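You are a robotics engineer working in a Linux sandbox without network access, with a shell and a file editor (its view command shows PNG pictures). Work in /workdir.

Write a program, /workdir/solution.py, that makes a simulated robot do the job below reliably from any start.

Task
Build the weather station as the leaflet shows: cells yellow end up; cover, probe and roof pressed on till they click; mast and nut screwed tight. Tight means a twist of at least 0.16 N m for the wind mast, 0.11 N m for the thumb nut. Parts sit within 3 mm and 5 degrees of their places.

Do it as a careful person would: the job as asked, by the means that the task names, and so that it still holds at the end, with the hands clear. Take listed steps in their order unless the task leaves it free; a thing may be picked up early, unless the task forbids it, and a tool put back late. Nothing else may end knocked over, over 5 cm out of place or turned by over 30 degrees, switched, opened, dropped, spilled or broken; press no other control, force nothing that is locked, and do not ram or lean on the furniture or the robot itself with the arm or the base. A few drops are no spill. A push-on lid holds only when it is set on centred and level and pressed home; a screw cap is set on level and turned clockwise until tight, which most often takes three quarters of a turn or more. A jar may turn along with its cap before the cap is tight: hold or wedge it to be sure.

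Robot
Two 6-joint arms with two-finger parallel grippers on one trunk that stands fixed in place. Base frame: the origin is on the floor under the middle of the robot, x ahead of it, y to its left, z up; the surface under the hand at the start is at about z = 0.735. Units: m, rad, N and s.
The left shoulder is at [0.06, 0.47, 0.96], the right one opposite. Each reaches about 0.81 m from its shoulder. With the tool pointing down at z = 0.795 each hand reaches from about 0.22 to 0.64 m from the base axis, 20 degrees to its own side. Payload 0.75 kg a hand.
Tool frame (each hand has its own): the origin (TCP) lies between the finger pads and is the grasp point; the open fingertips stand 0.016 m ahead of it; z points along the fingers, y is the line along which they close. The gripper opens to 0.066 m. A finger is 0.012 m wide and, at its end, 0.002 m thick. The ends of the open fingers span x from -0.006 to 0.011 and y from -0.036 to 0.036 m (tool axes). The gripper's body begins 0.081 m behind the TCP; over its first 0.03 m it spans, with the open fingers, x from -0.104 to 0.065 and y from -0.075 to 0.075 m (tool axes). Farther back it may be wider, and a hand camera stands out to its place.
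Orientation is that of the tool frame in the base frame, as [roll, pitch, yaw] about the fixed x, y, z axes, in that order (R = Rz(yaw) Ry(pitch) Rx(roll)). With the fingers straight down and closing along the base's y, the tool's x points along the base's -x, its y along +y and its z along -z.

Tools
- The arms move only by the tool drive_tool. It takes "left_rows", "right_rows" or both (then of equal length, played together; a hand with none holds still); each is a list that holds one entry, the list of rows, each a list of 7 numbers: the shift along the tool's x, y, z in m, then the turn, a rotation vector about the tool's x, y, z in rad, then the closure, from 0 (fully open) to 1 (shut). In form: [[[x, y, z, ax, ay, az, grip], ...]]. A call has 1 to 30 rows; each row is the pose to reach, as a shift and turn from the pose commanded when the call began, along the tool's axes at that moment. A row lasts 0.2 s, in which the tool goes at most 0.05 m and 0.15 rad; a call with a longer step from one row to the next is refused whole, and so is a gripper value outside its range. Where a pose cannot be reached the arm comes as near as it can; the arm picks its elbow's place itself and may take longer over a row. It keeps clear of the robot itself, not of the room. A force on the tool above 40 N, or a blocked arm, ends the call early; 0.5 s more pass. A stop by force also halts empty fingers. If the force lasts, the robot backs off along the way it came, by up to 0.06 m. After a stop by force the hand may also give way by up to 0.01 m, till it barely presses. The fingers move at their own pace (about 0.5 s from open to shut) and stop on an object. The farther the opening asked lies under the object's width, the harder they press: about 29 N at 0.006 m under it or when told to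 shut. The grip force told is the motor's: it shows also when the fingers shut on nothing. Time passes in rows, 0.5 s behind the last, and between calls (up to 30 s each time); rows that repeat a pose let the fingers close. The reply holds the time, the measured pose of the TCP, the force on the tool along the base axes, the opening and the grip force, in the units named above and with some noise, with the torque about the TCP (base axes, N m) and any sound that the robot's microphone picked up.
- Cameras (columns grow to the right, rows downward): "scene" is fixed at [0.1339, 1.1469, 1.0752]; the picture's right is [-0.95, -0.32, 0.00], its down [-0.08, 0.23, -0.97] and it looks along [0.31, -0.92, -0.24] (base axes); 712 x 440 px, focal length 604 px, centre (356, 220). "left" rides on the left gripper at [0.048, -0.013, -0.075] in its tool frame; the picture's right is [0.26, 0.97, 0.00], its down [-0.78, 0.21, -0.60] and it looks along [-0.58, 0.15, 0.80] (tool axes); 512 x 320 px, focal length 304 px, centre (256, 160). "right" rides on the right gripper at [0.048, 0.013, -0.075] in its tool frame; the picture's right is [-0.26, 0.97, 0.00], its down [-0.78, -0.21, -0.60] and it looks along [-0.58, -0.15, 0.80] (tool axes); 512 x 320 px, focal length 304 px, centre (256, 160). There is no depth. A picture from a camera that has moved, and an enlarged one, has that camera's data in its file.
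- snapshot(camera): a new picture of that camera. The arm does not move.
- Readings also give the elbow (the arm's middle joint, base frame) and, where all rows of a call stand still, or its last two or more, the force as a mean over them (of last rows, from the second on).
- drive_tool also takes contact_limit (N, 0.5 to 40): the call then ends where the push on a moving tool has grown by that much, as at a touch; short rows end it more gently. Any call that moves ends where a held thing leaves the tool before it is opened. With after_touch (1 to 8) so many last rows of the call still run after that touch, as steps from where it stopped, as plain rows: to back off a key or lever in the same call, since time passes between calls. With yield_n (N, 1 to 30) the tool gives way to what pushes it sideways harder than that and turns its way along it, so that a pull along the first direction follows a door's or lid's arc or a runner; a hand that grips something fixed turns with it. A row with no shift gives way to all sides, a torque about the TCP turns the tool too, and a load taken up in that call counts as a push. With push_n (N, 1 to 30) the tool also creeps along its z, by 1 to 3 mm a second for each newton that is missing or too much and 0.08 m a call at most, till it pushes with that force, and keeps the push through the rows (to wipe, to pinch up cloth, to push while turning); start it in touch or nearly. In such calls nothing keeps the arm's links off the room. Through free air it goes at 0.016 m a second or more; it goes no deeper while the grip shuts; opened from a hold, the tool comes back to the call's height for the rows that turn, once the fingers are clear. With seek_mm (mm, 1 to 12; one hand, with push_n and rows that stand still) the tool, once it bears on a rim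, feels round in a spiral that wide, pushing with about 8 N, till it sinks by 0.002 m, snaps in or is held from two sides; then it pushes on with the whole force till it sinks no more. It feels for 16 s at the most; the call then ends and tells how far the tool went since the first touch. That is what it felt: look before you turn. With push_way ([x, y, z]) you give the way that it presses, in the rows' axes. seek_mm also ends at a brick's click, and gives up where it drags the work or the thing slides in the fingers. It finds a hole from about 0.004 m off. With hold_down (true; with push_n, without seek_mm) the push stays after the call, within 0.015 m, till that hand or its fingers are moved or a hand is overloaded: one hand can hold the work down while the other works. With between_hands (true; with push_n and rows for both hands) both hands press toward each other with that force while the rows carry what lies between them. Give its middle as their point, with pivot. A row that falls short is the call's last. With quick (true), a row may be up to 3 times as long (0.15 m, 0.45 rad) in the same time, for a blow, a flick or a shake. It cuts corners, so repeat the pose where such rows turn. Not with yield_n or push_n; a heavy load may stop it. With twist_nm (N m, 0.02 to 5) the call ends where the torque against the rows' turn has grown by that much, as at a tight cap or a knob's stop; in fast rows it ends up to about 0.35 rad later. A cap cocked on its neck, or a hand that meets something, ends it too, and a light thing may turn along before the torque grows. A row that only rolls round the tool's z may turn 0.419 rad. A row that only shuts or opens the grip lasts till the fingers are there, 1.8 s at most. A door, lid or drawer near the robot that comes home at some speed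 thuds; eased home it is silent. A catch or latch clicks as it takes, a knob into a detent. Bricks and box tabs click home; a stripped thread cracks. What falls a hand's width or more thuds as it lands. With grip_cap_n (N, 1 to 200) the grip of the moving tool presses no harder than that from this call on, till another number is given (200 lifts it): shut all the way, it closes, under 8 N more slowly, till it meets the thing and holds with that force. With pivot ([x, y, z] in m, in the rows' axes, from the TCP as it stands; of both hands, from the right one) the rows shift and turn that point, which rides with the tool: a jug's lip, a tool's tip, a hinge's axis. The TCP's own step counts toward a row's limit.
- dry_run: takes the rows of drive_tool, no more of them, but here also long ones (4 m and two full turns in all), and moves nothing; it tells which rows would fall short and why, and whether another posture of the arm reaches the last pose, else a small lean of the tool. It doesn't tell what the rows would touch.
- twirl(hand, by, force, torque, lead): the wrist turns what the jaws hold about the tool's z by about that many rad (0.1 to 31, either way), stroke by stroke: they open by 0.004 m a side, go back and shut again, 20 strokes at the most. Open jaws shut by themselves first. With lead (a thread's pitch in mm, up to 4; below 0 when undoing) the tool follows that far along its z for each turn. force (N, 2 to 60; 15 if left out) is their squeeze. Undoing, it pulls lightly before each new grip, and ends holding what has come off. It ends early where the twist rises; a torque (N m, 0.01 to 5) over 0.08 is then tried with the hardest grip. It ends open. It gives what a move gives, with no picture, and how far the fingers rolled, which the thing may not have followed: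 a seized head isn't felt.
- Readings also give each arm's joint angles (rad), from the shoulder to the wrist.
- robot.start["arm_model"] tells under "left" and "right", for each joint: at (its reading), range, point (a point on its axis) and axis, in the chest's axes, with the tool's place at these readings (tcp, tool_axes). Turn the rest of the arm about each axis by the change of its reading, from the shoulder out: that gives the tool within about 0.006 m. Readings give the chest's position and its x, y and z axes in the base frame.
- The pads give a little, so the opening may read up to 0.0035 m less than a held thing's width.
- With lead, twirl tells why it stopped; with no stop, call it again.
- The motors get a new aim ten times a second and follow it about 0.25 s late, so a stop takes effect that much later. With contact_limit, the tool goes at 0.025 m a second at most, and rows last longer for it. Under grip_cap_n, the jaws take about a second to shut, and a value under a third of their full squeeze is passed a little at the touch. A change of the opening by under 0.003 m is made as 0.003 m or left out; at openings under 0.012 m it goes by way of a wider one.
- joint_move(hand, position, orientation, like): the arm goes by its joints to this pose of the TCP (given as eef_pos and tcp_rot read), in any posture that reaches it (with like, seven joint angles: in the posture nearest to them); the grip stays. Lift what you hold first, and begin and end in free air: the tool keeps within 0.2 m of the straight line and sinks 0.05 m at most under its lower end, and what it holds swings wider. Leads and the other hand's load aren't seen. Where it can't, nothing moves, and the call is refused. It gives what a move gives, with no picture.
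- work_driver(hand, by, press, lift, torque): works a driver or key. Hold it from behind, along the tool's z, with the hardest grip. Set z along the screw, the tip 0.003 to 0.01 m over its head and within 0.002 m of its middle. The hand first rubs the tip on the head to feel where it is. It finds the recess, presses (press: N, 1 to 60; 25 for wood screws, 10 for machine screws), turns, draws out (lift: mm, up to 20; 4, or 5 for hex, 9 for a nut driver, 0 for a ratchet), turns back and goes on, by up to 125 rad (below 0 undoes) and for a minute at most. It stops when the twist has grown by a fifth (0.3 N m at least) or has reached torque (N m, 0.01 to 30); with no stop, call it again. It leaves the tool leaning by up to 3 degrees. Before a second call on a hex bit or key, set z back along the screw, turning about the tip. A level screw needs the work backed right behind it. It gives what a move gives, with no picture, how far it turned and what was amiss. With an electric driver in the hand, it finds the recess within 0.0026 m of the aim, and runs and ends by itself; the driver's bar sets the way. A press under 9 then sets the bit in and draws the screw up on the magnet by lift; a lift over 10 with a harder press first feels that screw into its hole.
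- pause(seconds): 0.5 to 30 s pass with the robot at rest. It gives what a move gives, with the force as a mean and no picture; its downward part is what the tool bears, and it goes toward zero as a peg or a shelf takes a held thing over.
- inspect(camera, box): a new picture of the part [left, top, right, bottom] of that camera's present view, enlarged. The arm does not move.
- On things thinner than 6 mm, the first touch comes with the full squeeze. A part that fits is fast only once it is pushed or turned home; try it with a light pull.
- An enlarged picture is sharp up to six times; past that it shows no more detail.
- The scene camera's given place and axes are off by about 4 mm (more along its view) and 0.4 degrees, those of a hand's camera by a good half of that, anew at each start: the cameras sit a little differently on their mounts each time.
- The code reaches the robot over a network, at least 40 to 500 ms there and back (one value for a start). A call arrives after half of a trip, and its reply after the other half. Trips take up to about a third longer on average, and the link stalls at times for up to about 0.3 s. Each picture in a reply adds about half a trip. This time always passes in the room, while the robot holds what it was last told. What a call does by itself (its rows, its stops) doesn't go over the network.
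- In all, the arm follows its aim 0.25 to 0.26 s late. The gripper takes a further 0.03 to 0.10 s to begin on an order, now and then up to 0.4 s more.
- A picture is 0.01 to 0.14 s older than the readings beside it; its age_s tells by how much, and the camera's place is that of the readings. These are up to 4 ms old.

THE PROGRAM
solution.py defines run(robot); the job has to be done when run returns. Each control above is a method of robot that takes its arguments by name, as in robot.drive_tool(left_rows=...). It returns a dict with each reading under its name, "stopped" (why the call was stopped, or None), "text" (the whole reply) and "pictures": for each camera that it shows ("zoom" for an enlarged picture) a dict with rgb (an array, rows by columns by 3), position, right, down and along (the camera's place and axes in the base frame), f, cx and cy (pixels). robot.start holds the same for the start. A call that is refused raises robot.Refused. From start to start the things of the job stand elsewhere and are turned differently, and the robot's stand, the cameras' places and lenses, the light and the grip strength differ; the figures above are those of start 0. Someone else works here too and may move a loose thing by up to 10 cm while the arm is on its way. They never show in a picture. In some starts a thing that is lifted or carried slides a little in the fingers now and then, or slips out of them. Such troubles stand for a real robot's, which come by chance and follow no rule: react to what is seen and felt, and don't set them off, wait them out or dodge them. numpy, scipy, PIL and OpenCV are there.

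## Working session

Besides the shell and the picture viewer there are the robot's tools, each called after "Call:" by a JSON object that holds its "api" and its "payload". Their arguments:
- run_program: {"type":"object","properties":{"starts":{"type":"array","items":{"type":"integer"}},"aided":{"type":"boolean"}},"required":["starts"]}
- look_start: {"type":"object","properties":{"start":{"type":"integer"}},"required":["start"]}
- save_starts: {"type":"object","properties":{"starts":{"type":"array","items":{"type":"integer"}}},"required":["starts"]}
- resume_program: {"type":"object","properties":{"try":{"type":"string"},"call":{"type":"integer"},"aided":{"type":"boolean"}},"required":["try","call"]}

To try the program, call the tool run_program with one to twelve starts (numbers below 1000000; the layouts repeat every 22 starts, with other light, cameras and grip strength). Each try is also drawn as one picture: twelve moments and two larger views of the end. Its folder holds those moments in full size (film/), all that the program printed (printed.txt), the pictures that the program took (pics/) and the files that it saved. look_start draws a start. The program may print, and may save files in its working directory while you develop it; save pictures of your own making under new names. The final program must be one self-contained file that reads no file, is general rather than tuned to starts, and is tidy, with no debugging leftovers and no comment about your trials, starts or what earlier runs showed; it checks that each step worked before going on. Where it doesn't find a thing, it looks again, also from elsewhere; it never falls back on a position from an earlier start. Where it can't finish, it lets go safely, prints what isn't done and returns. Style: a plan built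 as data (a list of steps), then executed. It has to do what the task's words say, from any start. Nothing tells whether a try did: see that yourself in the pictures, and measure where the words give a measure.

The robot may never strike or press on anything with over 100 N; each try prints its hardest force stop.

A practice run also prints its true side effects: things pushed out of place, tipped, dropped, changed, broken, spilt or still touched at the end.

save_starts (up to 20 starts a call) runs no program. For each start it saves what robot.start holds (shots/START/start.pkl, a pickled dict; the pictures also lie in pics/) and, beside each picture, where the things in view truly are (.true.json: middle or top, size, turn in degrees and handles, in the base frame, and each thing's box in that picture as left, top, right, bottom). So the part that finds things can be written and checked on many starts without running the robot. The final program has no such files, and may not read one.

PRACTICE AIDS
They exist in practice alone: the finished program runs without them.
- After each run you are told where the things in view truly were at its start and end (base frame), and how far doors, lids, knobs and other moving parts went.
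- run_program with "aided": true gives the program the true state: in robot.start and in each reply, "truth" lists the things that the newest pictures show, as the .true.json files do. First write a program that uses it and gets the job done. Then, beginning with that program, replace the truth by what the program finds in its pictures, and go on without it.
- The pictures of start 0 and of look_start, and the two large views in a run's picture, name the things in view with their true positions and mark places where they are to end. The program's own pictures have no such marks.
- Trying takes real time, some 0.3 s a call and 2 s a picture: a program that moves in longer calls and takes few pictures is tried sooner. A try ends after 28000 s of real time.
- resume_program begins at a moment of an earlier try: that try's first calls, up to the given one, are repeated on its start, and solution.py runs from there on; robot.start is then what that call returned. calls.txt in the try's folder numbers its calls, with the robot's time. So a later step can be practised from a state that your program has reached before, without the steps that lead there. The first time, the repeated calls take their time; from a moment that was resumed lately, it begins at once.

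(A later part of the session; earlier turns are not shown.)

```bash
cd /workdir && cat src/h_grasp.py src/i_bench.py src/j_plan.py
```

```text
# ------------------------------------------------------------ choosing grasps

PAD = np.array([3.5, 0, 9]) * MM        # the point between the pads that is set on a part's axis
TIP_HEIGHT, BACK_OFF, LIFT, JAW_PLAY, REGRASP_COST = 2 * MM, 45 * MM, 30 * MM, 12 * MM, 3.0
WIDEST_SWEEP, LEAST_BEND, TOP_GAP = 125 * DEG, 0.66, 4
TILTS = (0, 10, 20, 28, 35, 40, 44, 48, 51, 54, 57, 61, 66, 73, 80, 90, 100)
# Where a part may be held: the jaws' span and the height of the fingers' lowest corner on it (mm),
# and, if it is not round there, the azimuth from which the hand comes.  With no span, shut fingers press on it.
GRIPS = {
    "cell": [(14, 36, None)], "cover": [(27.4, 36, 0), (46.6, 36, 90)], "probe": [(13.6, 34, None)],
    "louvre": [(52, 2, None)], "roof": [(52, 2, None)], "tube": [(34, 42, None)], "funnel": [(52, 21, None)],
    "mast": [(18, 70, None)], "rotor": [(21.6, 20, None)], "ring": [(22, 2, None)], "vane": [(22, 14, None)],
    "nut": [(26, 2.5, None)], "mast collar": [(27.6, 13, None)],
} | {f"{kind} top": [(0, SHAPES[kind].height / MM + TOP_GAP, None)] for kind in ("cell", "cover", "probe", "roof")}
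# The same for lying parts, with heights from their axis; then the place along that axis,
# and whether the jaws close on the part's ends.
LYING_GRIPS = {
    "cell": [(14, -5, None, 24, False), (47.6, -5, None, 23.8, True)],
    "cover": [(46.6, 0, 90, 27.5, False), (27.4, 6, 0, 27.5, False), (55, 3, 90, 27.5, True), (55, 13, 0, 27.5, True)],
    "probe": [(13.6, -4.8, None, 36, False)], "tube": [(34, -7, None, 35, False)], "mast": [(18, -6, None, 60, False)],
}


@dataclass(frozen=True)
class Style:
    """A way to hold a part, whatever its turn about its own axis; lengths in mm."""
    tilt: float
    roll: float
    span: float
    low: float
    azimuth: float
    along: float = None
    endwise: bool = False

    @property
    def opening(self):
        return min(self.span * MM + JAW_PLAY, FULL_OPENING) if self.span else 0.0

    def grip(self):
        """The hand's pose in the part's frame, at azimuth zero."""
        height = self.low + 5.3 * abs(math.sin(self.tilt)) + 6 * abs(math.cos(self.tilt))
        grip = pose((0, 0, height * MM), pointing(0, self.tilt, self.roll)) @ pose(-PAD)
        if self.along is None:
            return grip
        return pose((0, 0, self.along * MM), rot_y(90 * DEG) @ rot_z(90 * DEG * self.endwise)) @ grip

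    @property
    def azimuths(self):
        if self.azimuth is None:
            return np.arange(0, 1 if self.endwise else 360, 7.5) * DEG
        return self.azimuth * DEG + np.array([0, math.pi])


@functools.cache
def styles(spot):
    ways = list(itertools.product(TILTS, GRIPS[spot]))
    ways += itertools.product(range(-56, 57, 7), LYING_GRIPS.get(spot, ()))
    return [Style(tilt * DEG, roll, *grip) for tilt, grip in ways for roll in (0, math.pi)]


@functools.cache
def grips(spot):
    """All poses of the hand in a part's frame, and the number of each one's style."""
    found = [(pose(rotation=rot_z(azimuth)) @ style.grip, number)
             for number, style in enumerate(styles(spot)) for azimuth in style.azimuths]
    return tuple(np.array(column) for column in zip(*found))


@dataclass
class Hold:
    """A hand's pose in a part's frame, and the shift along its own axes by which it gets clear of the part."""
    cost: float
    arm: Arm = None
    style: Style = None
    grip: np.ndarray = None
    away: np.ndarray = None


def strain(q):
    """A cost that grows toward the joints' limits and the singular postures."""
    room = np.maximum(np.minimum(q - JOINT_LOW, JOINT_HIGH - q), 0)
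    return np.exp(-room / [0.1, 0.1, 0.17, 0.1, 0.13, 0.1]) @ [1.5, 1.5, 4, 1.5, 3, 1.5]


def ground_lift(hands, openings, mat):
    """How far each of these poses has to be raised to keep the fingertips off the ground."""
    tips = np.vstack([piece.points for piece in hand_shape(0).solids[:2]])
    outward = np.repeat([[0, 0.5, 0], [0, -0.5, 0]], len(tips) // 2, 0)
    tips = np.concatenate([tips + outward * (openings - less)[:, None, None] for less in (0, JAW_PLAY)], 1)
    heights = heights_over_ground(tips @ hands[:, :3, :3].transpose(0, 2, 1) + hands[:, None, :3, 3], mat)
    return np.maximum(TIP_HEIGHT - heights.min(1), 0)


class Site:
    """A pose at which a part is taken or set down, with the best hold there for each arm and style.

    `rise` is the way straight up from there, and `sweep` the turn that a screw needs before it is let go.
    With `spins`, the part may come to stand there turned any way about its axis.  `spot` names other GRIPS
    than the part's usual ones.
    """

    def __init__(self, thing, rooms, rise=LIFT, sweep=0.0, spins=False, spot=None):
        self.thing, self.rooms, self.rise, self.sweep, self.spins = thing, rooms, rise, sweep, spins
        self.styles, self.holds = styles(spot or thing.kind), {}
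        T, (local, numbers) = thing.T, grips(spot or thing.kind)
        hands = (T if thing.kind == "cover" else T @ pose(rotation=rot_z(heading(T[2, :2])))) @ local
        level = (np.abs(hands[:, 2, 1]) < 0.3) & (hands[:, 2, 2] < -0.25)
        self.hands, self.numbers = hands[level], numbers[level]
        self.costs = np.full((len(rooms), len(self.styles)), math.inf)      # too low, until checked
        for row, arm in zip(self.costs, rooms):
            costs, numbers, *_ = self.options(arm, self.hands, self.numbers)
            np.minimum.at(row, numbers, costs)

    def swept(self, hands, share=1.0):
        return turned(np.eye(4), -share * self.sweep * self.thing.T[:3, 2], self.thing.T[:3, 3]) @ hands

    def options(self, arm, hands, numbers):
        """The holds within the arm's range: costs, style numbers, poses, ways out and the joint angles passed."""
        near = arm.in_range(arm.joints(hands))
        hands, numbers = hands[near], numbers[near]
        opening, fuss = np.array([(s.opening, 0.3 * bool(s.roll) + s.endwise) for s in self.styles])[numbers].T
        lift = ground_lift(hands, opening, self.rooms[arm].mat)
        hands = shifted(hands, lift[:, None] * UP)
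        last, found = self.swept(hands), []
        poses = [hands, shifted(hands, UP * self.rise), shifted(hands, UP * self.rise / 2)]
        poses += [self.swept(hands, 0.5), last] if self.sweep else []
        slant = 2 * (hands[:, 2, 2] + 1) + (hands[:, 2, 1] / 0.2) ** 2 + fuss
        for back, up, extra in ((BACK_OFF, 0, 0), (0, LIFT, 0.3), (1.7 * BACK_OFF, 0, 0.4)):
            away = up * UP - back * last[:, :3, 2]
            paths = arm.joints(np.stack(poses + [shifted(last, away / 2), shifted(last, away)], 1))
            good = arm.in_range(paths).all(1) & (np.ptp(paths, axis=1).max(1) < 1 + 2 * self.sweep) & (lift < 5 * MM)
            idle = np.clip(1 - (paths[:, 2, 1] - paths[:, 1, 1]) / (0.25 * self.rise), 0, 3)    # a shoulder at rest sticks
            costs = slant + extra + idle + (strain(paths[:, 0]) + strain(paths).max(1)) / 2
            away = np.einsum("ni,nij->nj", away, last[:, :3, :3])
            found.append([column[good] for column in (costs, numbers, hands, away, paths)])
        return [np.concatenate(column) for column in zip(*found)]

    def fits(self, hand, style, away):
        """Whether the fingers can get to the part and close on it without meeting the rest of it."""
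        tests = [(1, 0.0, 4 * MM)]
        if not (self.spins and self.thing.kind in ("rotor", "vane")):
            tests += [(0, (style.span + 4) * MM, 0.2 * MM)] + [(share, style.opening, 2 * MM) for share in (0, 0.3, 0.6)]
        return all(hand_shape(round(width / MM)).distance(
            apply(inv(hand @ pose(share * away)) @ self.thing.T, self.thing.shape.skin)).min() > margin
            for share, width, margin in tests)

    def best(self, arm, style, hands):
        """The cheapest hold, among these poses of the hand, that is within reach and clear."""
        room, best = self.rooms[arm], Hold(math.inf)
        options = zip(*self.options(arm, hands, np.full(len(hands), self.styles.index(style))))
        for cost, _, hand, away, path in sorted(options, key=lambda option: option[0]):
            spare = 10 * MM if cost < best.cost else 0
            for q in path:
                spare = room.spare(q, style.opening, spare, low=True) if spare > 0 else 0
            cost += 2.5 * (1 - spare / (10 * MM)) ** 2
            if spare > 0 and cost < best.cost and self.fits(self.swept(hand), style, away) \
                    and room.spare(path[-1], 0, 3 * MM) >= 3 * MM:
                best = Hold(cost, arm, style, inv(self.thing.T) @ hand, away)
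        return best

    def check(self, key):
        """Works out one entry of the costs in full; tells whether that was still to do."""
        if key in self.holds:
            return False
        side, number = divmod(key, len(self.styles))
        self.holds[key] = self.best(list(self.rooms)[side], self.styles[number], self.hands[self.numbers == number])
        self.costs.flat[key] = self.holds[key].cost
        return True


def cheapest_way(start, goal, stages):
    """The cheapest way to carry a part to its goal, if need be by way of stages: its cost and its legs.

    A leg is the hold that takes the part, and the site that it goes to.
    """
    sites = [start, goal] + stages
    while True:
        costs = np.array([site.costs.ravel() for site in sites])
        rests = [np.where(np.arange(len(sites)) == 1, 0, math.inf)]
        for _ in range(3):
            via = (costs + (costs + rests[-1][:, None]).min(0)).min(1) + REGRASP_COST
            rests.append(np.r_[math.inf, 0, via[2:]])
        here, legs, total = 0, [], (costs[0] + costs + rests[-1][:, None]).min()
        while here != 1 and total < math.inf:
            following, key = divmod(int(np.argmin(costs[here] + costs + rests.pop()[:, None])), costs.shape[1])
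            legs.append((sites[here], sites[following], key))
            here = following
        ends = [(site, key) for *pair, key in legs for site in pair]
        if not any(site.check(key) for site, key in ends[:1] + ends[::-1]):
            return total, [(a.holds[key], b) for a, b, key in legs]


def first_leg(start, goal, stages):
    cost, legs = cheapest_way(start, goal, [])
    if cost > REGRASP_COST + 2:
        cost, legs = cheapest_way(start, goal, stages())
    if not legs:
        raise Trouble(f"no hand can bring the {start.thing.kind} to its place")
    return legs[0]


def best_hold(site):
    _, legs = cheapest_way(site, site, [])
    if not legs:
        raise Trouble(f"no hand can get at the {site.thing.kind}")
    return legs[0][0]


def widest_sweep(site):
    """The hold from which a hand can go farthest round a standing part, and the two ends of that way."""
    step, axis, ways = 3 * DEG, site.thing.T[:3, 3], []

    def longest(free):
        labels, count = ndimage.label(free)
        return max((np.flatnonzero(labels == k + 1) for k in range(count)), key=len, default=np.zeros(0, int))

    def worth(style, run):
        return min(len(run) * step, WIDEST_SWEEP) - 0.5 * style.tilt - 0.2 * bool(style.roll)

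    for arm, style in itertools.product(site.rooms, site.styles):
        azimuths = heading(axis - arm.shoulder) + np.arange(-30, 31) * step
        hands = np.array([pose(axis, rot_z(azimuth)) for azimuth in azimuths]) @ style.grip
        qs = arm.joints(hands)
        free = arm.in_range(qs) & (strain(qs) < 1.6) & (qs[:, 2] > LEAST_BEND)
        free &= np.abs(np.gradient(qs, axis=0)).max(1) < 3 * step
        if style.along is None and style.tilt < 70 * DEG:
            ways.append((worth(style, longest(free)), arm, style, hands, qs, free))
    best = -math.inf, None
    for bound, arm, style, hands, qs, free in sorted(ways, key=lambda way: -way[0]):
        if bound > best[0]:
            run = longest([ok and site.rooms[arm].spare(q, style.opening, 2 * MM) >= 2 * MM for ok, q in zip(free, qs)])
            if len(run) > 3 and worth(style, run) > best[0]:
                for k in run[len(run) // 2], run[-2], run[1]:
                    hold = site.best(arm, style, hands[k:k + 1])
                    if hold.arm:
                        best = worth(style, run), (hold, *np.clip((run[[-1, 0]] - k) * step, -WIDEST_SWEEP, WIDEST_SWEEP))
                        break
    if best[1] is None:
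        raise Trouble(f"no hand can turn the {site.thing.kind}")
    return best[1]


# --------------------------------------------------------- knowing the bench

# Poses of a hand for the survey: x, y to its own side, z, azimuth, tilt, roll.
SURVEY = [(.25, .48, 1.05, 15, -18, 0), (.34, .42, 1.07, 60, -8, 0), (.37, .52, 1.07, 0, 0, 0),
          (.50, .44, 1.05, 65, 0, 0), (.50, .52, 1.05, 0, 5, 0), (.55, .58, 1.02, 0, 0, 85),
          (.55, .42, 1.03, 0, 15, 45), (.44, .36, 1.07, -30, 15, 0), (.38, .46, 1.03, -90, 0, 0),
          (.25, .30, 1.05, 10, -20, 0), (.25, .06, 1.04, 0, -16, 0), (.36, .20, 1.08, 0, 0, -45),
          (.48, .22, 1.05, -25, 10, 0), (.54, .24, 1.01, -60, 25, -30), (.50, .12, 1.03, -10, 28, 0),
          (.44, .10, 1.08, 20, 20, 30), (.36, .06, 1.05, 0, 0, 0), (.42, .00, 1.02, -45, 25, -45),
          (.40, .22, 1.00, -80, 20, -50), (.50, .34, 1.00, 0, 0, 100)]
PARKED, JITTER = (.25, .45, 1.08, 0, 0, 0), np.array([0.03, 0.03, 0.005, 15, 4, 15])
SPINS = {"rotor": range(12, 120, 12), "vane": range(12, 360, 12)}      # turns that these may take on the mast
# Neighbourhoods in which a part may be set down to be taken anew, and how: tip about x and y, number of yaws.
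STAGING = [(0.36, 0.0), (0.40, 0.20), (0.40, -0.20), (0.42, 0.42), (0.42, -0.42)]
STAGE_RESTS = {kind: [(0, 0, 1)] for kind in RESTS} | {
    "cell": [(0, 0, 1), (0, 90, 12)], "cover": [(0, 0, 9), (90, 0, 12), (0, 90, 12)], "probe": [(0, 90, 12)],
    "tube": [(0, 0, 1), (0, 90, 12)], "funnel": [(0, 0, 1), (0, 59, 12)], "mast": [(0, 94, 12)],
    "nut": [(0, 0, 1), (0, 90, 12)]}


def posture(arm, x, y, z, azimuth, tilt, roll):
    R = pointing(arm.side * azimuth * DEG, tilt * DEG, arm.side * roll * DEG)
    return arm.joints(pose((x, arm.side * y, z), R))


class Bench:
    """The two arms, and what is known of the things before them."""

    def __init__(self, robot):
        self.arms = [Arm(robot, name) for name in HANDS]
        self.arms[0].other, self.arms[1].other = self.arms[::-1]
        self.chance, self.surveyed = np.random.default_rng(0), False
        self.mat = self.base = None
        self.fixtures, self.loose, self.built = [], [], []

    def things(self, *without):
        return [thing for thing in [self.base] + self.fixtures + self.built + self.loose if thing not in without]

    def scene(self, viewer):
        """All that may show in a picture of this arm's camera, but for its own fingers."""
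        return self.things() + viewer.other.body()

    def room(self, arm, *without, alone=False):
        things = self.things(arm.load, *without)
        things += [thing.at(thing.T @ pose(rotation=rot_z(turn * DEG))) for thing in things
                   if thing in self.built for turn in SPINS.get(thing.kind, ())[1::2]]
        return Room(arm, self.mat, things, None if alone else arm.other)

    def rooms(self, thing):
        """For each arm, what it has to keep clear of when it handles this part."""
        return {arm: self.room(arm, thing, alone=True) for arm in self.arms}

    # Moving about

    def try_going(self, arm, q):
        """Takes an arm round all that is known to these joint angles; tells whether there was a way."""
        path = self.room(arm).route(q, self.chance) if self.base else [q]
        if path:
            arm.follow([via for via in path for _ in range(2)], 0.7 if arm.load else 1.0)
        return bool(path)

    def go(self, arm, q):
        if not (self.try_going(arm, q) or self.park(arm.other) and self.try_going(arm, q)):
            raise Trouble(f"the {arm.name} arm finds no free way")

    def park(self, arm):
        """Takes an empty hand out of the way; tells whether it is there."""
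        q = posture(arm, *PARKED)
        parked = not arm.load and (np.abs(arm.q - q).max() < 0.1 or self.try_going(arm, q))
        if parked and arm.drift > MOST_DRIFT:
            arm.rebase()
        return parked

    # Looking

    def survey(self):
        """Each hand in turn takes pictures of its half of the table, from other places each time."""
        views = []
        for arm in self.arms:
            self.park(arm.other)
            self.park(arm)
            arm.open_to(FULL_OPENING)
            for place in np.array(SURVEY):
                q = posture(arm, *place + self.chance.uniform(-1, 1, 6) * JITTER * self.surveyed)
                if self.try_going(arm, q if arm.in_range(q) else posture(arm, *place)):
                    views.append(arm.look())
        self.surveyed = True
        return views

    def get_bearings(self, views):
        """Calibrates the arms, so that the mat comes out level and at its known height."""
        for arm in self.arms:
            own = [view for view in views if view.arm is arm]
            seat_camera(arm, own)
            arm.gain[:] = balance(own)
            for view in own:
                arm.finish(view)
        tracks = find_tracks(views)
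        calibrate(self.arms, views, tracks)
        mat = find_mat(views)
        levelling = turned(np.eye(4), swing(mat.T[:3, 2], UP), mat.T[:3, 3])
        calibrate(self.arms, views, tracks, shifted(levelling, UP * (TABLE_HEIGHT + MAT_THICKNESS - mat.T[2, 3])))

    def find_station(self, views):
        """Finds the mat and the base; what has been built goes with the base."""
        mat = find_mat(views)
        base = find_base(views, mat, [thing.at(inv(self.base.T) @ thing.T) for thing in self.built])
        for thing in self.built:
            thing.T = base.T @ inv(self.base.T) @ thing.T
        self.mat, self.base = mat, base
        self.fixtures = [Thing(kind, mat.T) for kind in HOLDERS + ["leaflet"]]

    def take_stock(self, wanted):
        """Finds the loose parts, given as a count by kind; if any is missing, it looks a second time."""
        views = self.survey()
        if self.base is None:
            self.get_bearings(views)
        self.find_station(views)
        self.loose = search(wanted, views, self.mat, self.things(*self.loose))
        missing = wanted - collections.Counter(thing.kind for thing in self.loose)
        if missing:
            self.loose += search(missing, views + self.survey(), self.mat, self.things())
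        note("stock", len(self.loose), dict(missing), [(t.kind, round(t.rating, 2)) for t in self.loose if t.rating < 0.5])

    def viewpoints(self, arm, ball, points, elevation, side):
        """Joint angles from which the camera sees these points in a ball (middle, radius), the best first.

        The best are near and at about this elevation; if a level direction is given, they look along or against it.
        """
        middle, radius = ball
        target, scene = Thing("ball", pose(middle), Shape(block("black", *[(-radius / MM, radius / MM)] * 3))), self.scene(arm)
        distances = 0.165 + radius + np.array([0, 0.05, 0.11, 0.18, 0.26])
        mounts = np.array([pose((0, 0, -d), rot_z(roll)) for d in distances for roll in (0, -0.6, 0.6)]) @ inv(arm.true_mount)
        rated, here = [], arm.q
        for azimuth, rise in itertools.product(np.arange(0, 360, 12) * DEG, np.array([14, 22, 31, 41, 52, 64, 80]) * DEG):
            axes = rot_z(azimuth) @ rot_y(math.pi / 2 + rise) @ rot_z(-math.pi / 2)
            qs = arm.joints(pose(middle, axes) @ mounts)
            if arm.in_range(qs).any():
                eye, unhidden = middle - distances[1] * axes[:, 2], np.ones(len(points), bool)
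                for piece, T in in_line(eye, target, scene):
                    origin, local = apply(inv(T), eye), apply(inv(T), points)
                    unhidden &= (piece.entry(origin, local - origin) > 0.98) | (piece.distance(local) < MM)
                worth = 5 * unhidden.mean() - ((rise - elevation) / 0.5) ** 2 - 4 * np.repeat(distances, 3) \
                    - 0.4 * strain(qs) - 0.12 * np.abs(qs - here).max(1) + self.chance.normal(0, 0.08)
                worth += 0 if side is None else 4 * min(abs(side @ axes[:, 2]), 0.8)
                rated += [item for item in zip(worth, qs) if arm.in_range(item[1])]
        return [q for _, q in sorted(rated, key=lambda item: -item[0])]

    def go_to_see(self, arm, ball, points, elevation, side=None):
        """Takes the camera to the best free viewpoint; returns the level direction across its line of sight."""
        if arm.width < FULL_OPENING - 4 * MM:
            arm.open_to(FULL_OPENING)
        room = self.room(arm)
        free = (q for q in self.viewpoints(arm, ball, points, elevation, side)
                if room.spare(q, FULL_OPENING, 20 * MM) >= 20 * MM)
        for q in itertools.islice(free, 4):
            if self.try_going(arm, q):
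                return unit(np.cross(ball[0] - (arm.hand @ arm.true_mount)[:3, 3], UP))
        raise Trouble(f"the {arm.name} camera finds no place to look from")

    def views_of(self, arm, ball, points, elevation, side=None):
        """Two enlarged pictures of a ball, from different sides."""
        views = []
        for _ in range(2):
            side = self.go_to_see(arm, ball, points, elevation, side)
            views.append(arm.look(*ball))
        return views

    # Places to set things down

    def stages(self, thing, rooms):
        """Sites on free ground at which this part would rest."""
        others = [t for t in self.things(thing) if t.kind != "leaflet"]
        tree = cKDTree(np.vstack([apply(t.T, t.shape.skin)[:, :2] for t in others]))
        grid = np.array(list(itertools.product(np.arange(0.30, 0.56, 0.01), np.arange(-0.55, 0.56, 0.01))))
        local = apply(inv(self.mat.T), np.c_[grid, np.zeros(len(grid))])
        inside = (self.mat.shape.points[:, :2].max(0) - np.abs(local[:, :2])).min(1)
        free = tree.query(grid)[0] - thing.shape.radius
        usable = (free > 12 * MM) & (np.abs(inside) > min(thing.shape.radius, 45 * MM) + 10 * MM)
        sites = []
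        for zone in STAGING:
            worth = np.where(usable, np.minimum(free, 0.07) - 0.25 * np.linalg.norm(grid - zone, axis=1), -1)
            k = np.argmax(worth)
            place = np.r_[grid[k], self.mat.T[2, 3] - (MAT_THICKNESS if inside[k] < 0 else 0)]
            for about_x, about_y, steps in STAGE_RESTS[thing.kind] if usable[k] else ():
                for yaw in np.arange(steps) * 2 * math.pi / steps:
                    R = rot_z(yaw) @ rot_y(about_y * DEG) @ rot_x(about_x * DEG)
                    sites.append(Site(thing.at(resting(thing.kind, R, place)), rooms, spins=True))
        return sites


# ------------------------------------------------------------------ the plan

@dataclass(frozen=True)
class Step:
    """A part goes on or into its host, down a guide of `travel` mm to `place` (mm, in the host's frame).

    The fingers that hold it push with up to `force`.  A part that `clicks` is pressed until it does.
    A screw has `twists`: where it is held, the twist in N m up to which it is turned there, and the most turns.
    """
    part: str
    host: str
    place: tuple
    travel: float
    force: float = 9.0
    clicks: bool = False
    twists: tuple = ()


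PLAN = [
    Step("cell", "base", (HOLDER - CELL_STEP, 0, 26.5), 33.5, force=14),
    Step("cell", "base", (HOLDER + CELL_STEP, 0, 26.5), 33.5, force=14),
    Step("cover", "base", (HOLDER, 0, 26), 50, force=20, clicks=True),
    Step("probe", "base", (TEMP, 0, 27.5), 10, force=20, clicks=True),
    Step("louvre", "probe", (0, 0, 10), 62),
    Step("louvre", "probe", (0, 0, 23), 49),
    Step("louvre", "probe", (0, 0, 36), 36),
    Step("louvre", "probe", (0, 0, 49), 23),
    Step("roof", "probe", (0, 0, 63.5), 8.5, force=20, clicks=True),
    Step("tube", "base", (RAIN, 0, 26), 17.5),
    Step("funnel", "tube", (0, 0, 60.5), 9.5),
    Step("mast", "base", (WIND, 0, 27.5), 10, twists=(("mast", 0.12, 5.5), ("mast collar", 0.2, 1.5))),
    Step("rotor", "mast", (0, 0, 98.5), 71.5),
    Step("ring", "mast", (0, 0, 129), 41),
    Step("vane", "mast", (0, 0, 137.3), 32.7),
    Step("nut", "mast", (0, 0, 162), 12, twists=(("nut", 0.14, 9),)),
]
HOSTS = {step.part: step.host for step in PLAN}
```

```bash
cd /workdir && cat src/k_build.py
```

```text
# ------------------------------------------------------------------ building

HOVER, FIRST_TURN, STRAY = 12 * MM, 45 * DEG, 3.5 * MM
TOP_PUSH, SEATED, CENTRED, SQUARE, ROUNDS = 32.0, 2.3 * MM, 3 * MM, 4.5 * DEG, 9


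def note(*_):
    pass


def keep(*_):
    pass


def sample(thing, count=40):
    return apply(thing.T, thing.shape.skin[::max(1, len(thing.shape.skin) // count)])


def credit(thing, support, views, scene):
    """How well the pictures bear out a fitted part, from 0 to 1."""
    share, count = support
    return share * min(count / 12, 1) * colouring(thing, views, scene, unseen=1.0)


class Builder(Bench):
    """Takes the parts, puts them in their places and checks them there."""

    def __init__(self, robot):
        super().__init__(robot)
        self.mishaps = Trouble, robot.Refused
        self.placed, self.fast = None, False    # this step's part once it is on, and whether it has clicked or is tight
        self.windings = 0                       # how many of its twists it has been through
        self.upset, self.stale = False, True    # whether the hands have to be freed, and the parts to be found anew

    def host(self, step):
        return next(thing for thing in [self.base] + self.built if thing.kind == step.host)

    def seat(self, step, height=0.0, turn=0.0):
        return self.host(step).T @ pose(np.array(step.place) * MM + height * UP, rot_z(turn))

    def offset(self, step, thing):
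        """Where a part's foot is, seen from its seat."""
        return apply(inv(self.seat(step)), thing.T[:3, 3])

    def squared(self, step, thing, height):
        """The pose nearest to a part's own in which it stands straight, so far over its seat."""
        axes = self.seat(step)[:3, :3]
        turn = heading(axes.T @ rot(swing(thing.T[:3, 2], axes[:, 2])) @ thing.T[:3, 0])
        return self.seat(step, height, math.pi * round(turn / math.pi) if thing.kind == "cover" else turn)

    # Measuring

    def close_views(self, ball, points, elevation, side=None):
        """Two pictures by the nearer hand's camera, and all that may show in them."""
        arm = min(self.arms, key=lambda arm: norm(ball[0] - arm.shoulder))
        self.park(arm.other)
        if arm.drift > MOST_DRIFT:
            self.park(arm)
        return self.views_of(arm, ball, points, elevation, side), self.scene(arm)

    def examine(self, thing):
        """Fits a loose part to new close pictures."""
        side = thing.T[:3, 2] if thing.kind in ("cover", "tube") and lean(thing.T) > 0.5 else None
        views, scene = self.close_views((thing.middle, thing.shape.radius + 12 * MM), sample(thing), 38 * DEG, side)
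        before = thing.T.copy()
        fit({thing: resting_belief(thing, self.mat, 4 * MM)}, views, scene, (6, 4, 2.5, 1.5), MM)
        support = fit({thing: grounded_belief(thing, self.mat)}, views, scene, (2.5, 1.5, 0.8, 0.5), 0.7 * MM)[thing]
        note("examine", thing.kind, support, credit(thing, support, views, scene), d6(before, thing.T), mm(thing.middle), lean(thing.T) / DEG)
        keep("look_" + thing.kind, views, [thing], scene)
        if credit(thing, support, views, scene) < 0.25:
            raise Trouble(f"the {thing.kind} is not where it was")
        if thing.kind == "cover":
            note("openness", openness(thing, views))
            if (openness(thing, views) or 0) < 0:
                turn_over(thing)

    def track(self, step, views, scene):
        """Follows the base, which may slide, and lays the pictures true on the step's host."""
        host, prior = self.host(step), belief(self.base, (1.5 * MM, 1.5 * MM, FIXED), (FIXED, FIXED, 0.006))
        before, v0 = self.base.T.copy(), [v.T for v in views]
        share, _ = fit({self.base: prior}, views, scene, (3, 2, 1.2), 2.5 * MM, self.riders(self.base), 10 * MM)[self.base]
        hs = fit({host: belief(host)}, views, scene, (3, 2, 1.2), 2 * MM, self.riders(host), 7 * MM)
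        note("  track", share, hs[host], "base", d6(before, self.base.T), "slips", *[mm((inv(a) @ v.T)[:2, 3]) for a, v in zip(v0, views)])
        if share < 0.35:
            keep("lost", views, [self.base, host], scene)
            raise Trouble("the station is not where it was")

    def riders(self, host):
        return [thing for thing in self.built if thing is not self.placed and host.kind in ("base", HOSTS[thing.kind])]

    def measure_load(self, step, arm):
        """Looks at the held part over its seat with both cameras, and notes how it sits in the hand."""
        thing, host, watcher = arm.load, self.host(step), arm.other
        entry, top = self.seat(step, step.travel * MM)[:3, 3], apply(thing.T, [0, 0, min(thing.shape.height, 0.08)])
        radius = max(norm(top - entry) / 2 + 16 * MM, min(thing.shape.radius, 0.05) + 8 * MM)
        points = np.vstack([sample(thing, 30), entry + circle(12 * MM, 0, 12)])
        views = self.views_of(watcher, ((entry + top) / 2 - UP * 8 * MM, radius), points, 20 * DEG) + [arm.look()]
        scene, before, trials = self.scene(watcher), thing.T, []
        self.track(step, views, scene)
        for slip in np.array([0, -7, 7]) * MM:
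            thing.T = shifted(before, slip * UP)
            prior = belief(thing, 3 * MM, (0.05, 0.15, 0.05), arm.hand[:3, :3])
            _, count = fit({thing: prior}, views, scene, (7, 5, 3, 2, 1.2), MM)[thing]
            trials.append((count * (0.93 if slip else 1), slip, thing.T))
        thing.T = max(trials)[2]
        beliefs = {host: belief(host), thing: belief(thing, MM, 0.02)}
        support = fit(beliefs, views, scene, (2, 1.2, 0.8, 0.5), MM, self.riders(host))
        note("measure", support[thing], credit(thing, support[thing], views, scene), support[host], [t[0] for t in trials], "in hand", d6(inv(arm.hand) @ before, inv(arm.hand) @ thing.T), "open", thing.kind == "cover" and openness(thing, views))
        keep("hover_" + thing.kind, views, [thing, host], scene)
        if credit(thing, support[thing], views, scene) < 0.2:
            thing.T = before
            raise Trouble(f"the {thing.kind} does not show in the fingers as it should")
        arm.hold(thing)

    def check(self, step):
        """Looks at the part that has been put on; returns how high it stands over its seat, or None if it is askew."""
        thing, host, span = self.placed, self.host(step), step.travel * MM + self.placed.shape.height
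        ball = self.seat(step, span / 2)[:3, 3], max(span / 2, thing.shape.radius) + 14 * MM
        thing.T = self.squared(step, thing, 0.0)
        views, scene = self.close_views(ball, sample(thing), 24 * DEG)
        self.track(step, views, scene)
        starts = [pose((0, 0, height * MM)) for height in np.arange(0, step.travel + 6, 6)]
        starts += [pose(rotation=rot_z(turn * DEG)) for turn in SPINS.get(thing.kind, ())]
        home, trials = self.squared(step, thing, 0.0), []
        for number, start in enumerate(starts):
            thing.T = home @ start
            prior = belief(thing, (1.5 * MM, 1.5 * MM, 3 * MM), (0.03, 0.03, 0.2))
            support = fit({thing: prior}, views, scene, (6, 4, 2.5, 1.5, 1, 0.7), 0.5 * MM)[thing]
            trials.append((credit(thing, support, views, scene) * (0.93 if number else 1), number, thing.T))
        worth, _, thing.T = max(trials)
        beliefs = {host: belief(host), thing: belief(thing, (1.5 * MM, 1.5 * MM, 3 * MM), (0.03, 0.03, 0.2))}
        fit(beliefs, views, scene, (2.5, 1.5, 0.8, 0.5), 1.5 * MM, self.riders(host))
        offset, tilt = self.offset(step, thing), lean(inv(home) @ thing.T)
        note("check", thing.kind, worth, np.array([t[0] for t in trials[:8]]), mm(offset), tilt / DEG)
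        keep("done_" + thing.kind, views, [thing, host], scene)
        if worth < 0.22:
            self.built.remove(thing)
            self.placed = None
            raise Trouble(f"the {thing.kind} is not in its place")
        if max(tilt / SQUARE, norm(offset[:2]) / CENTRED) > (2 if self.fast or step.twists else 1):
            return None
        thing.T = self.squared(step, thing, offset[2] if offset[2] > SEATED else 0.0)
        return offset[2]

    # Carrying

    def reach(self, thing, hold):
        """Brings the open fingers round a part, or the shut ones over it; returns the hand's pose there."""
        arm = hold.arm
        self.park(arm.other)
        arm.open_to(hold.style.opening)
        self.go(arm, arm.joints(thing.T @ hold.grip @ pose(hold.away)))
        if hold.style.span:
            views, scene, before = [arm.look()], self.scene(arm), thing.T.copy()
            support = fit({thing: belief(thing, 0.8 * MM, 0.005)}, views, scene, (3.5, 2, 1.2, 0.8), 0.3 * MM)[thing]
            note("pre", support, credit(thing, support, views, scene), d6(before, thing.T))
            keep("pre_" + thing.kind, views, [thing], scene)
            if thing is not self.placed and credit(thing, support, views, scene) < 0.2:
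                raise Trouble(f"the {thing.kind} is not where it was")
        arm.engaged = hold
        if not arm.settle(thing.T @ hold.grip, PAD, np.array([1.3, 1.3, 1.2]) * MM):
            raise Trouble(f"the fingers cannot get at the {thing.kind}")
        return thing.T @ hold.grip

    def shut_on(self, thing, arm):
        arm.open_to(0)
        if not arm.grips:
            note("width", mm(arm.width))
            raise Trouble(f"the fingers did not get the {thing.kind}")

    def pick(self, thing, hold, rise):
        arm = hold.arm
        hand = self.reach(thing, hold)
        self.shut_on(thing, arm)
        note("shut", mm(arm.width), hold.style.span, d6(arm.hand, hand))
        if thing is self.placed:
            self.loose.append(self.built.pop())
            self.placed = None
        across, middle = arm.hand[:3, 1], apply(thing.T, [0, 0, apply(hold.grip, PAD)[2]])
        thing.T = shifted(thing.T, across * (across @ (arm.hand[:3, 3] - middle)))
        arm.hold(thing)
        arm.slide(shifted(arm.hand, UP * rise))

    def carry(self, arm, sites):
        """Takes the held part over the site that suits its hand best; returns the hand's pose at that site."""
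        turns = [pose(rotation=rot_z(turn * DEG)) for turn in range(0, 360, 180 if arm.load.kind == "cover" else 5)]
        holds = [(site.best(arm, arm.engaged.style, site.thing.T @ turns @ inv(arm.grip)), site) for site in sites]
        hold, site = min(holds, key=lambda pair: pair[0].cost, default=(Hold(math.inf), None))
        if hold.arm is None:
            raise Trouble(f"the {arm.load.kind} cannot be set down as it is held")
        hand, arm.engaged = site.thing.T @ hold.grip, hold
        self.go(arm, arm.joints(shifted(hand, UP * site.rise)))
        return hand

    def set_down(self, arm, sites):
        hand = self.carry(arm, sites)
        hand = shifted(hand, -UP * heights_over_ground(apply(hand @ arm.grip, arm.load.shape.points), self.mat).min())
        if arm.settle(shifted(hand, 5 * MM * UP), PAD, 3 * MM):
            for _, push in itertools.islice(arm.descent(PAD, apply(hand, PAD)[2]), 12):
                if push > 2 or arm.hand[2, 3] < hand[2, 3] - 2 * MM:
                    break
        note("down", d6(arm.hand, hand))
        arm.let_go()

    def fetch(self, step):
        """Brings the step's part over its seat, taking it anew on the way if it has to; returns the arm that holds it."""
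        candidates = [self.placed] if self.placed else [thing for thing in self.loose if thing.kind == step.part]
        if not candidates:
            raise Trouble(f"the {step.part} is nowhere to be seen")
        thing, top = min(candidates, key=lambda thing: norm(self.offset(step, thing))), step.travel * MM + HOVER
        for _ in range(4):
            if not self.placed:
                self.examine(thing)
            rooms, rise = self.rooms(thing), max(top - self.offset(step, thing)[2], HOVER) if self.placed else LIFT
            goal = Site(thing.at(self.seat(step)), rooms, top, FIRST_TURN * bool(step.twists), spins=True)
            hold, site = first_leg(Site(thing, rooms, rise), goal, lambda: self.stages(thing, rooms))
            note("hold", hold.arm.name, hold.style.tilt / DEG, hold.style, hold.cost, "direct" if site is goal else site.thing.T[:3, 3])
            self.pick(thing, hold, rise)
            if site is goal:
                self.carry(hold.arm, [goal])
                return hold.arm
            self.set_down(hold.arm, [site])
        raise Trouble(f"no hand gets a useful hold on the {step.part}")

    # Fitting together

    def lower(self, step, arm, patience):
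        """Lowers the held part toward its seat; tells whether it got into its guide.

        Until it is inside, it is pushed with no more than `patience`.
        """
        arm.clicked, inside = False, False
        for reply, push in itertools.islice(arm.descent(arm.grip[:3, 3], self.seat(step)[2, 3]), 60):
            height = self.offset(step, arm.load)[2]
            inside = height < (step.travel - 2.5) * MM or arm.clicked
            home = arm.clicked if step.clicks else inside and push > 2 if step.twists else push and height < 1.8 * MM
            if home or reply["stopped"] or push > (step.force if inside else patience) or height < -3 * MM:
                break
        note("lowered", inside, arm.clicked, mm(self.offset(step, arm.load)))
        if not inside:
            keep("blocked_" + step.part, [arm.other.look(arm.load.T[:3, 3], 0.03)], [arm.load, self.host(step)], self.scene(arm.other))
        arm.ease()
        if not arm.grips:
            raise Trouble(f"the {step.part} has left the fingers")
        return inside

    def put_on(self, step):
        """Lines the part up over its seat and lowers it, anew if it meets a rim; a screw gets its first turn."""
        arm = self.fetch(step)
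        for patience in step.force * np.array([0.5, 0.5, 0.75, 1]):
            self.measure_load(step, arm)
            hand = self.squared(step, arm.load, (step.travel + 3) * MM) @ inv(arm.grip)
            aligned = arm.settle(hand, arm.grip[:3, 3], np.array([0.7, 0.7, 2]) * MM)
            note("aligned", aligned, mm(self.offset(step, arm.load)))
            if aligned and self.lower(step, arm, patience):
                break
            arm.slide(shifted(arm.hand, HOVER * UP))
        else:
            raise Trouble(f"the {step.part} does not go in")
        if step.twists:
            arm.orbit(shifted(arm.hand, -2 * MM * UP), self.seat(step)[:3, 3], -FIRST_TURN)
            arm.ease()
        self.leave_on(arm)
        self.fast = step.clicks and arm.clicked

    def leave_on(self, arm):
        self.placed, self.fast, self.windings = arm.load, False, 0
        self.loose.remove(arm.load)
        self.built.append(arm.load)
        arm.let_go()

    def press(self, step):
        """Presses the part home with shut fingers on its top; tells whether it clicked."""
        thing = self.placed
        hold = best_hold(Site(thing, self.rooms(thing), spot=f"{thing.kind} top"))
        note("press", hold.arm.name, hold.style.tilt / DEG, hold.cost)
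        arm, touch = hold.arm, apply(self.reach(thing, hold), PAD)[2] - TOP_GAP * MM
        floor, arm.clicked = touch - self.offset(step, thing)[2] - 6 * MM, False
        for reply, push in itertools.islice(arm.descent(PAD, touch), 60):
            if arm.clicked or reply["stopped"] or push > TOP_PUSH or apply(arm.hand, PAD)[2] < floor:
                break
        arm.ease()
        arm.let_go()
        return arm.clicked

    def sight(self, arm):
        """Finds the screw between the open fingers anew, as the arm's readings have it in this posture."""
        thing, views, scene = self.placed, [arm.look()], self.scene(arm)
        before = thing.T
        prior = belief(thing, (2.5 * MM, 2.5 * MM, 0.6 * MM), 0.001)
        support = fit({thing: prior}, views, scene, (6, 4, 2.5, 1.5, 0.8), 0.3 * MM)[thing]
        note("  sight", support, credit(thing, support, views, scene), mm(thing.T[:3, 3] - before[:3, 3]))
        thing.T = shifted(before, thing.T[:3, 3] - before[:3, 3])
        if credit(thing, support, views, scene) < 0.2:
            keep("sight_" + thing.kind, views, [thing], scene)
            raise Trouble(f"the {thing.kind} does not show between the fingers")

    def wind(self, step, spot, twist, turns):
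        """Turns the screw clockwise in strokes; tells whether it came to resist with this twist within so many turns.

        Strokes with open fingers teach the arm its slack at both ends, and the twist of its own friction.
        """
        thing = self.placed
        hold, back, forth = widest_sweep(Site(thing.at(self.squared(step, thing, 0.0)), self.rooms(thing), spot=spot))
        note("wind", spot, hold.arm.name, hold.style.tilt / DEG, back / DEG, forth / DEG, mm(self.offset(step, thing)))
        thing.T, arm = self.squared(step, thing, np.clip(self.offset(step, thing)[2], 0, step.travel * MM)), hold.arm
        self.park(arm)
        self.reach(thing, hold)
        slack, idle, firm, tight = {back: arm.bias, forth: arm.bias}, [], [], False

        def swing_open(end):
            arm.bias = slack[end]
            arm.orbit(thing.T @ hold.grip, thing.T[:3, 3], end, free=True)
            slack[end] = arm.bias

        while not tight and len(firm) * (back - forth) < turns * 2 * math.pi:
            swing_open(back)
            self.sight(arm)
            pads = apply(thing.T @ hold.grip, PAD)
            miss = apply(arm.hand, PAD) - pads
            if len(idle) < 3 or norm(apply(arm.hand, PAD) - pads) > STRAY:
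                swing_open(forth)
                idle.append(arm.torque[2])
                note("  idle", mm(miss), arm.torque[2], mm(apply(arm.hand, PAD) - pads))
                if len(idle) > len(firm) + 9:
                    raise Trouble(f"the fingers cannot follow the {thing.kind}")
                continue
            self.shut_on(thing, arm)
            axis, arm.bias = pads + arm.hand[:3, 1] * (arm.hand[:3, 1] @ (arm.hand[:3, 3] - pads)), slack[forth]
            h0 = arm.hand
            arm.orbit(shifted(arm.hand, -MM * UP), axis, forth - back)
            firm.append(arm.torque[2] - np.median(idle) > twist)
            tight = firm[-1] and any(firm[-3:-1])
            note("  STROKE", len(firm), "FIRM" if firm[-1] else "", f"a={rotvec(arm.hand[:3, :3] @ h0[:3, :3].T)[2] / DEG:.0f}", arm.torque[2] - np.median(idle), "miss", mm(miss), "end", mm(apply(arm.hand @ inv(h0), axis) - axis), mm(arm.width), "at", mm(self.offset(step, thing)))
            arm.open_to(hold.style.opening)
        swing_open(back)
        arm.orbit(thing.T @ hold.grip, thing.T[:3, 3], 0.0)
        arm.let_go()
        return tight

    # Seeing a step through

    def free_hands(self, step):
        """Sets down what is still held, and takes both hands out of the way."""
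        for arm in self.arms:
            if arm.engaged:
                arm.ease()
            over_seat = arm.load and norm(self.offset(step, arm.load)[:2]) < 20 * MM
            if arm.load and arm.grips:
                if over_seat:
                    arm.slide(shifted(arm.hand, UP * max(step.travel * MM + HOVER - self.offset(step, arm.load)[2], 3 * MM)))
                self.park(arm.other)
                self.set_down(arm, self.stages(arm.load, {arm: self.room(arm, alone=True)}))
            elif over_seat:
                self.leave_on(arm)
            elif arm.engaged:
                arm.let_go()
        if not all([self.park(arm) for arm in self.arms * 2][2:]):
            raise Trouble("the hands find no way out")
        self.upset = False

    def advance(self, step):
        """Does what the step needs next; tells whether it is seen to be done."""
        if self.upset:
            self.free_hands(step)
        if not self.placed:
            if self.stale:
                self.take_stock(collections.Counter(s.part for s in PLAN) - collections.Counter(t.kind for t in self.built))
                self.stale = False
            self.put_on(step)
        height = self.check(step)
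        if height is None:
            self.put_on(step)
        elif step.twists and (height > SEATED or not self.fast):
            stage = step.twists[self.windings % len(step.twists)]
            self.fast = self.wind(step, *stage) and stage is step.twists[-1]
            self.windings += 1
        elif height < SEATED and (self.fast or not step.clicks):
            return True
        elif f"{step.part} top" in GRIPS:
            self.fast |= self.press(step)
        else:
            self.put_on(step)
        return False

    def carry_out(self, step):
        """Works at a step until it is done, starting afresh after a mishap; tells whether that worked."""
        self.placed, self.fast = None, False
        for _ in range(ROUNDS):
            try:
                if self.advance(step):
                    return True
            except self.mishaps as mishap:
                print(f"{step.part}: {mishap}")
                note("TROUBLE", step.part, mishap)
                self.upset = self.stale = True
        return False

    def withdraw(self, step):
        for _ in range(3):
            try:
                return self.free_hands(step)
            except self.mishaps as mishap:
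                print(f"withdrawing: {mishap}")


def run(robot):
    builder = Builder(robot)
    left = list(itertools.dropwhile(builder.carry_out, PLAN))
    builder.withdraw((left or PLAN)[0])
    print("Not done: " + ", ".join(step.part for step in left) if left else "The weather station is built.")
```

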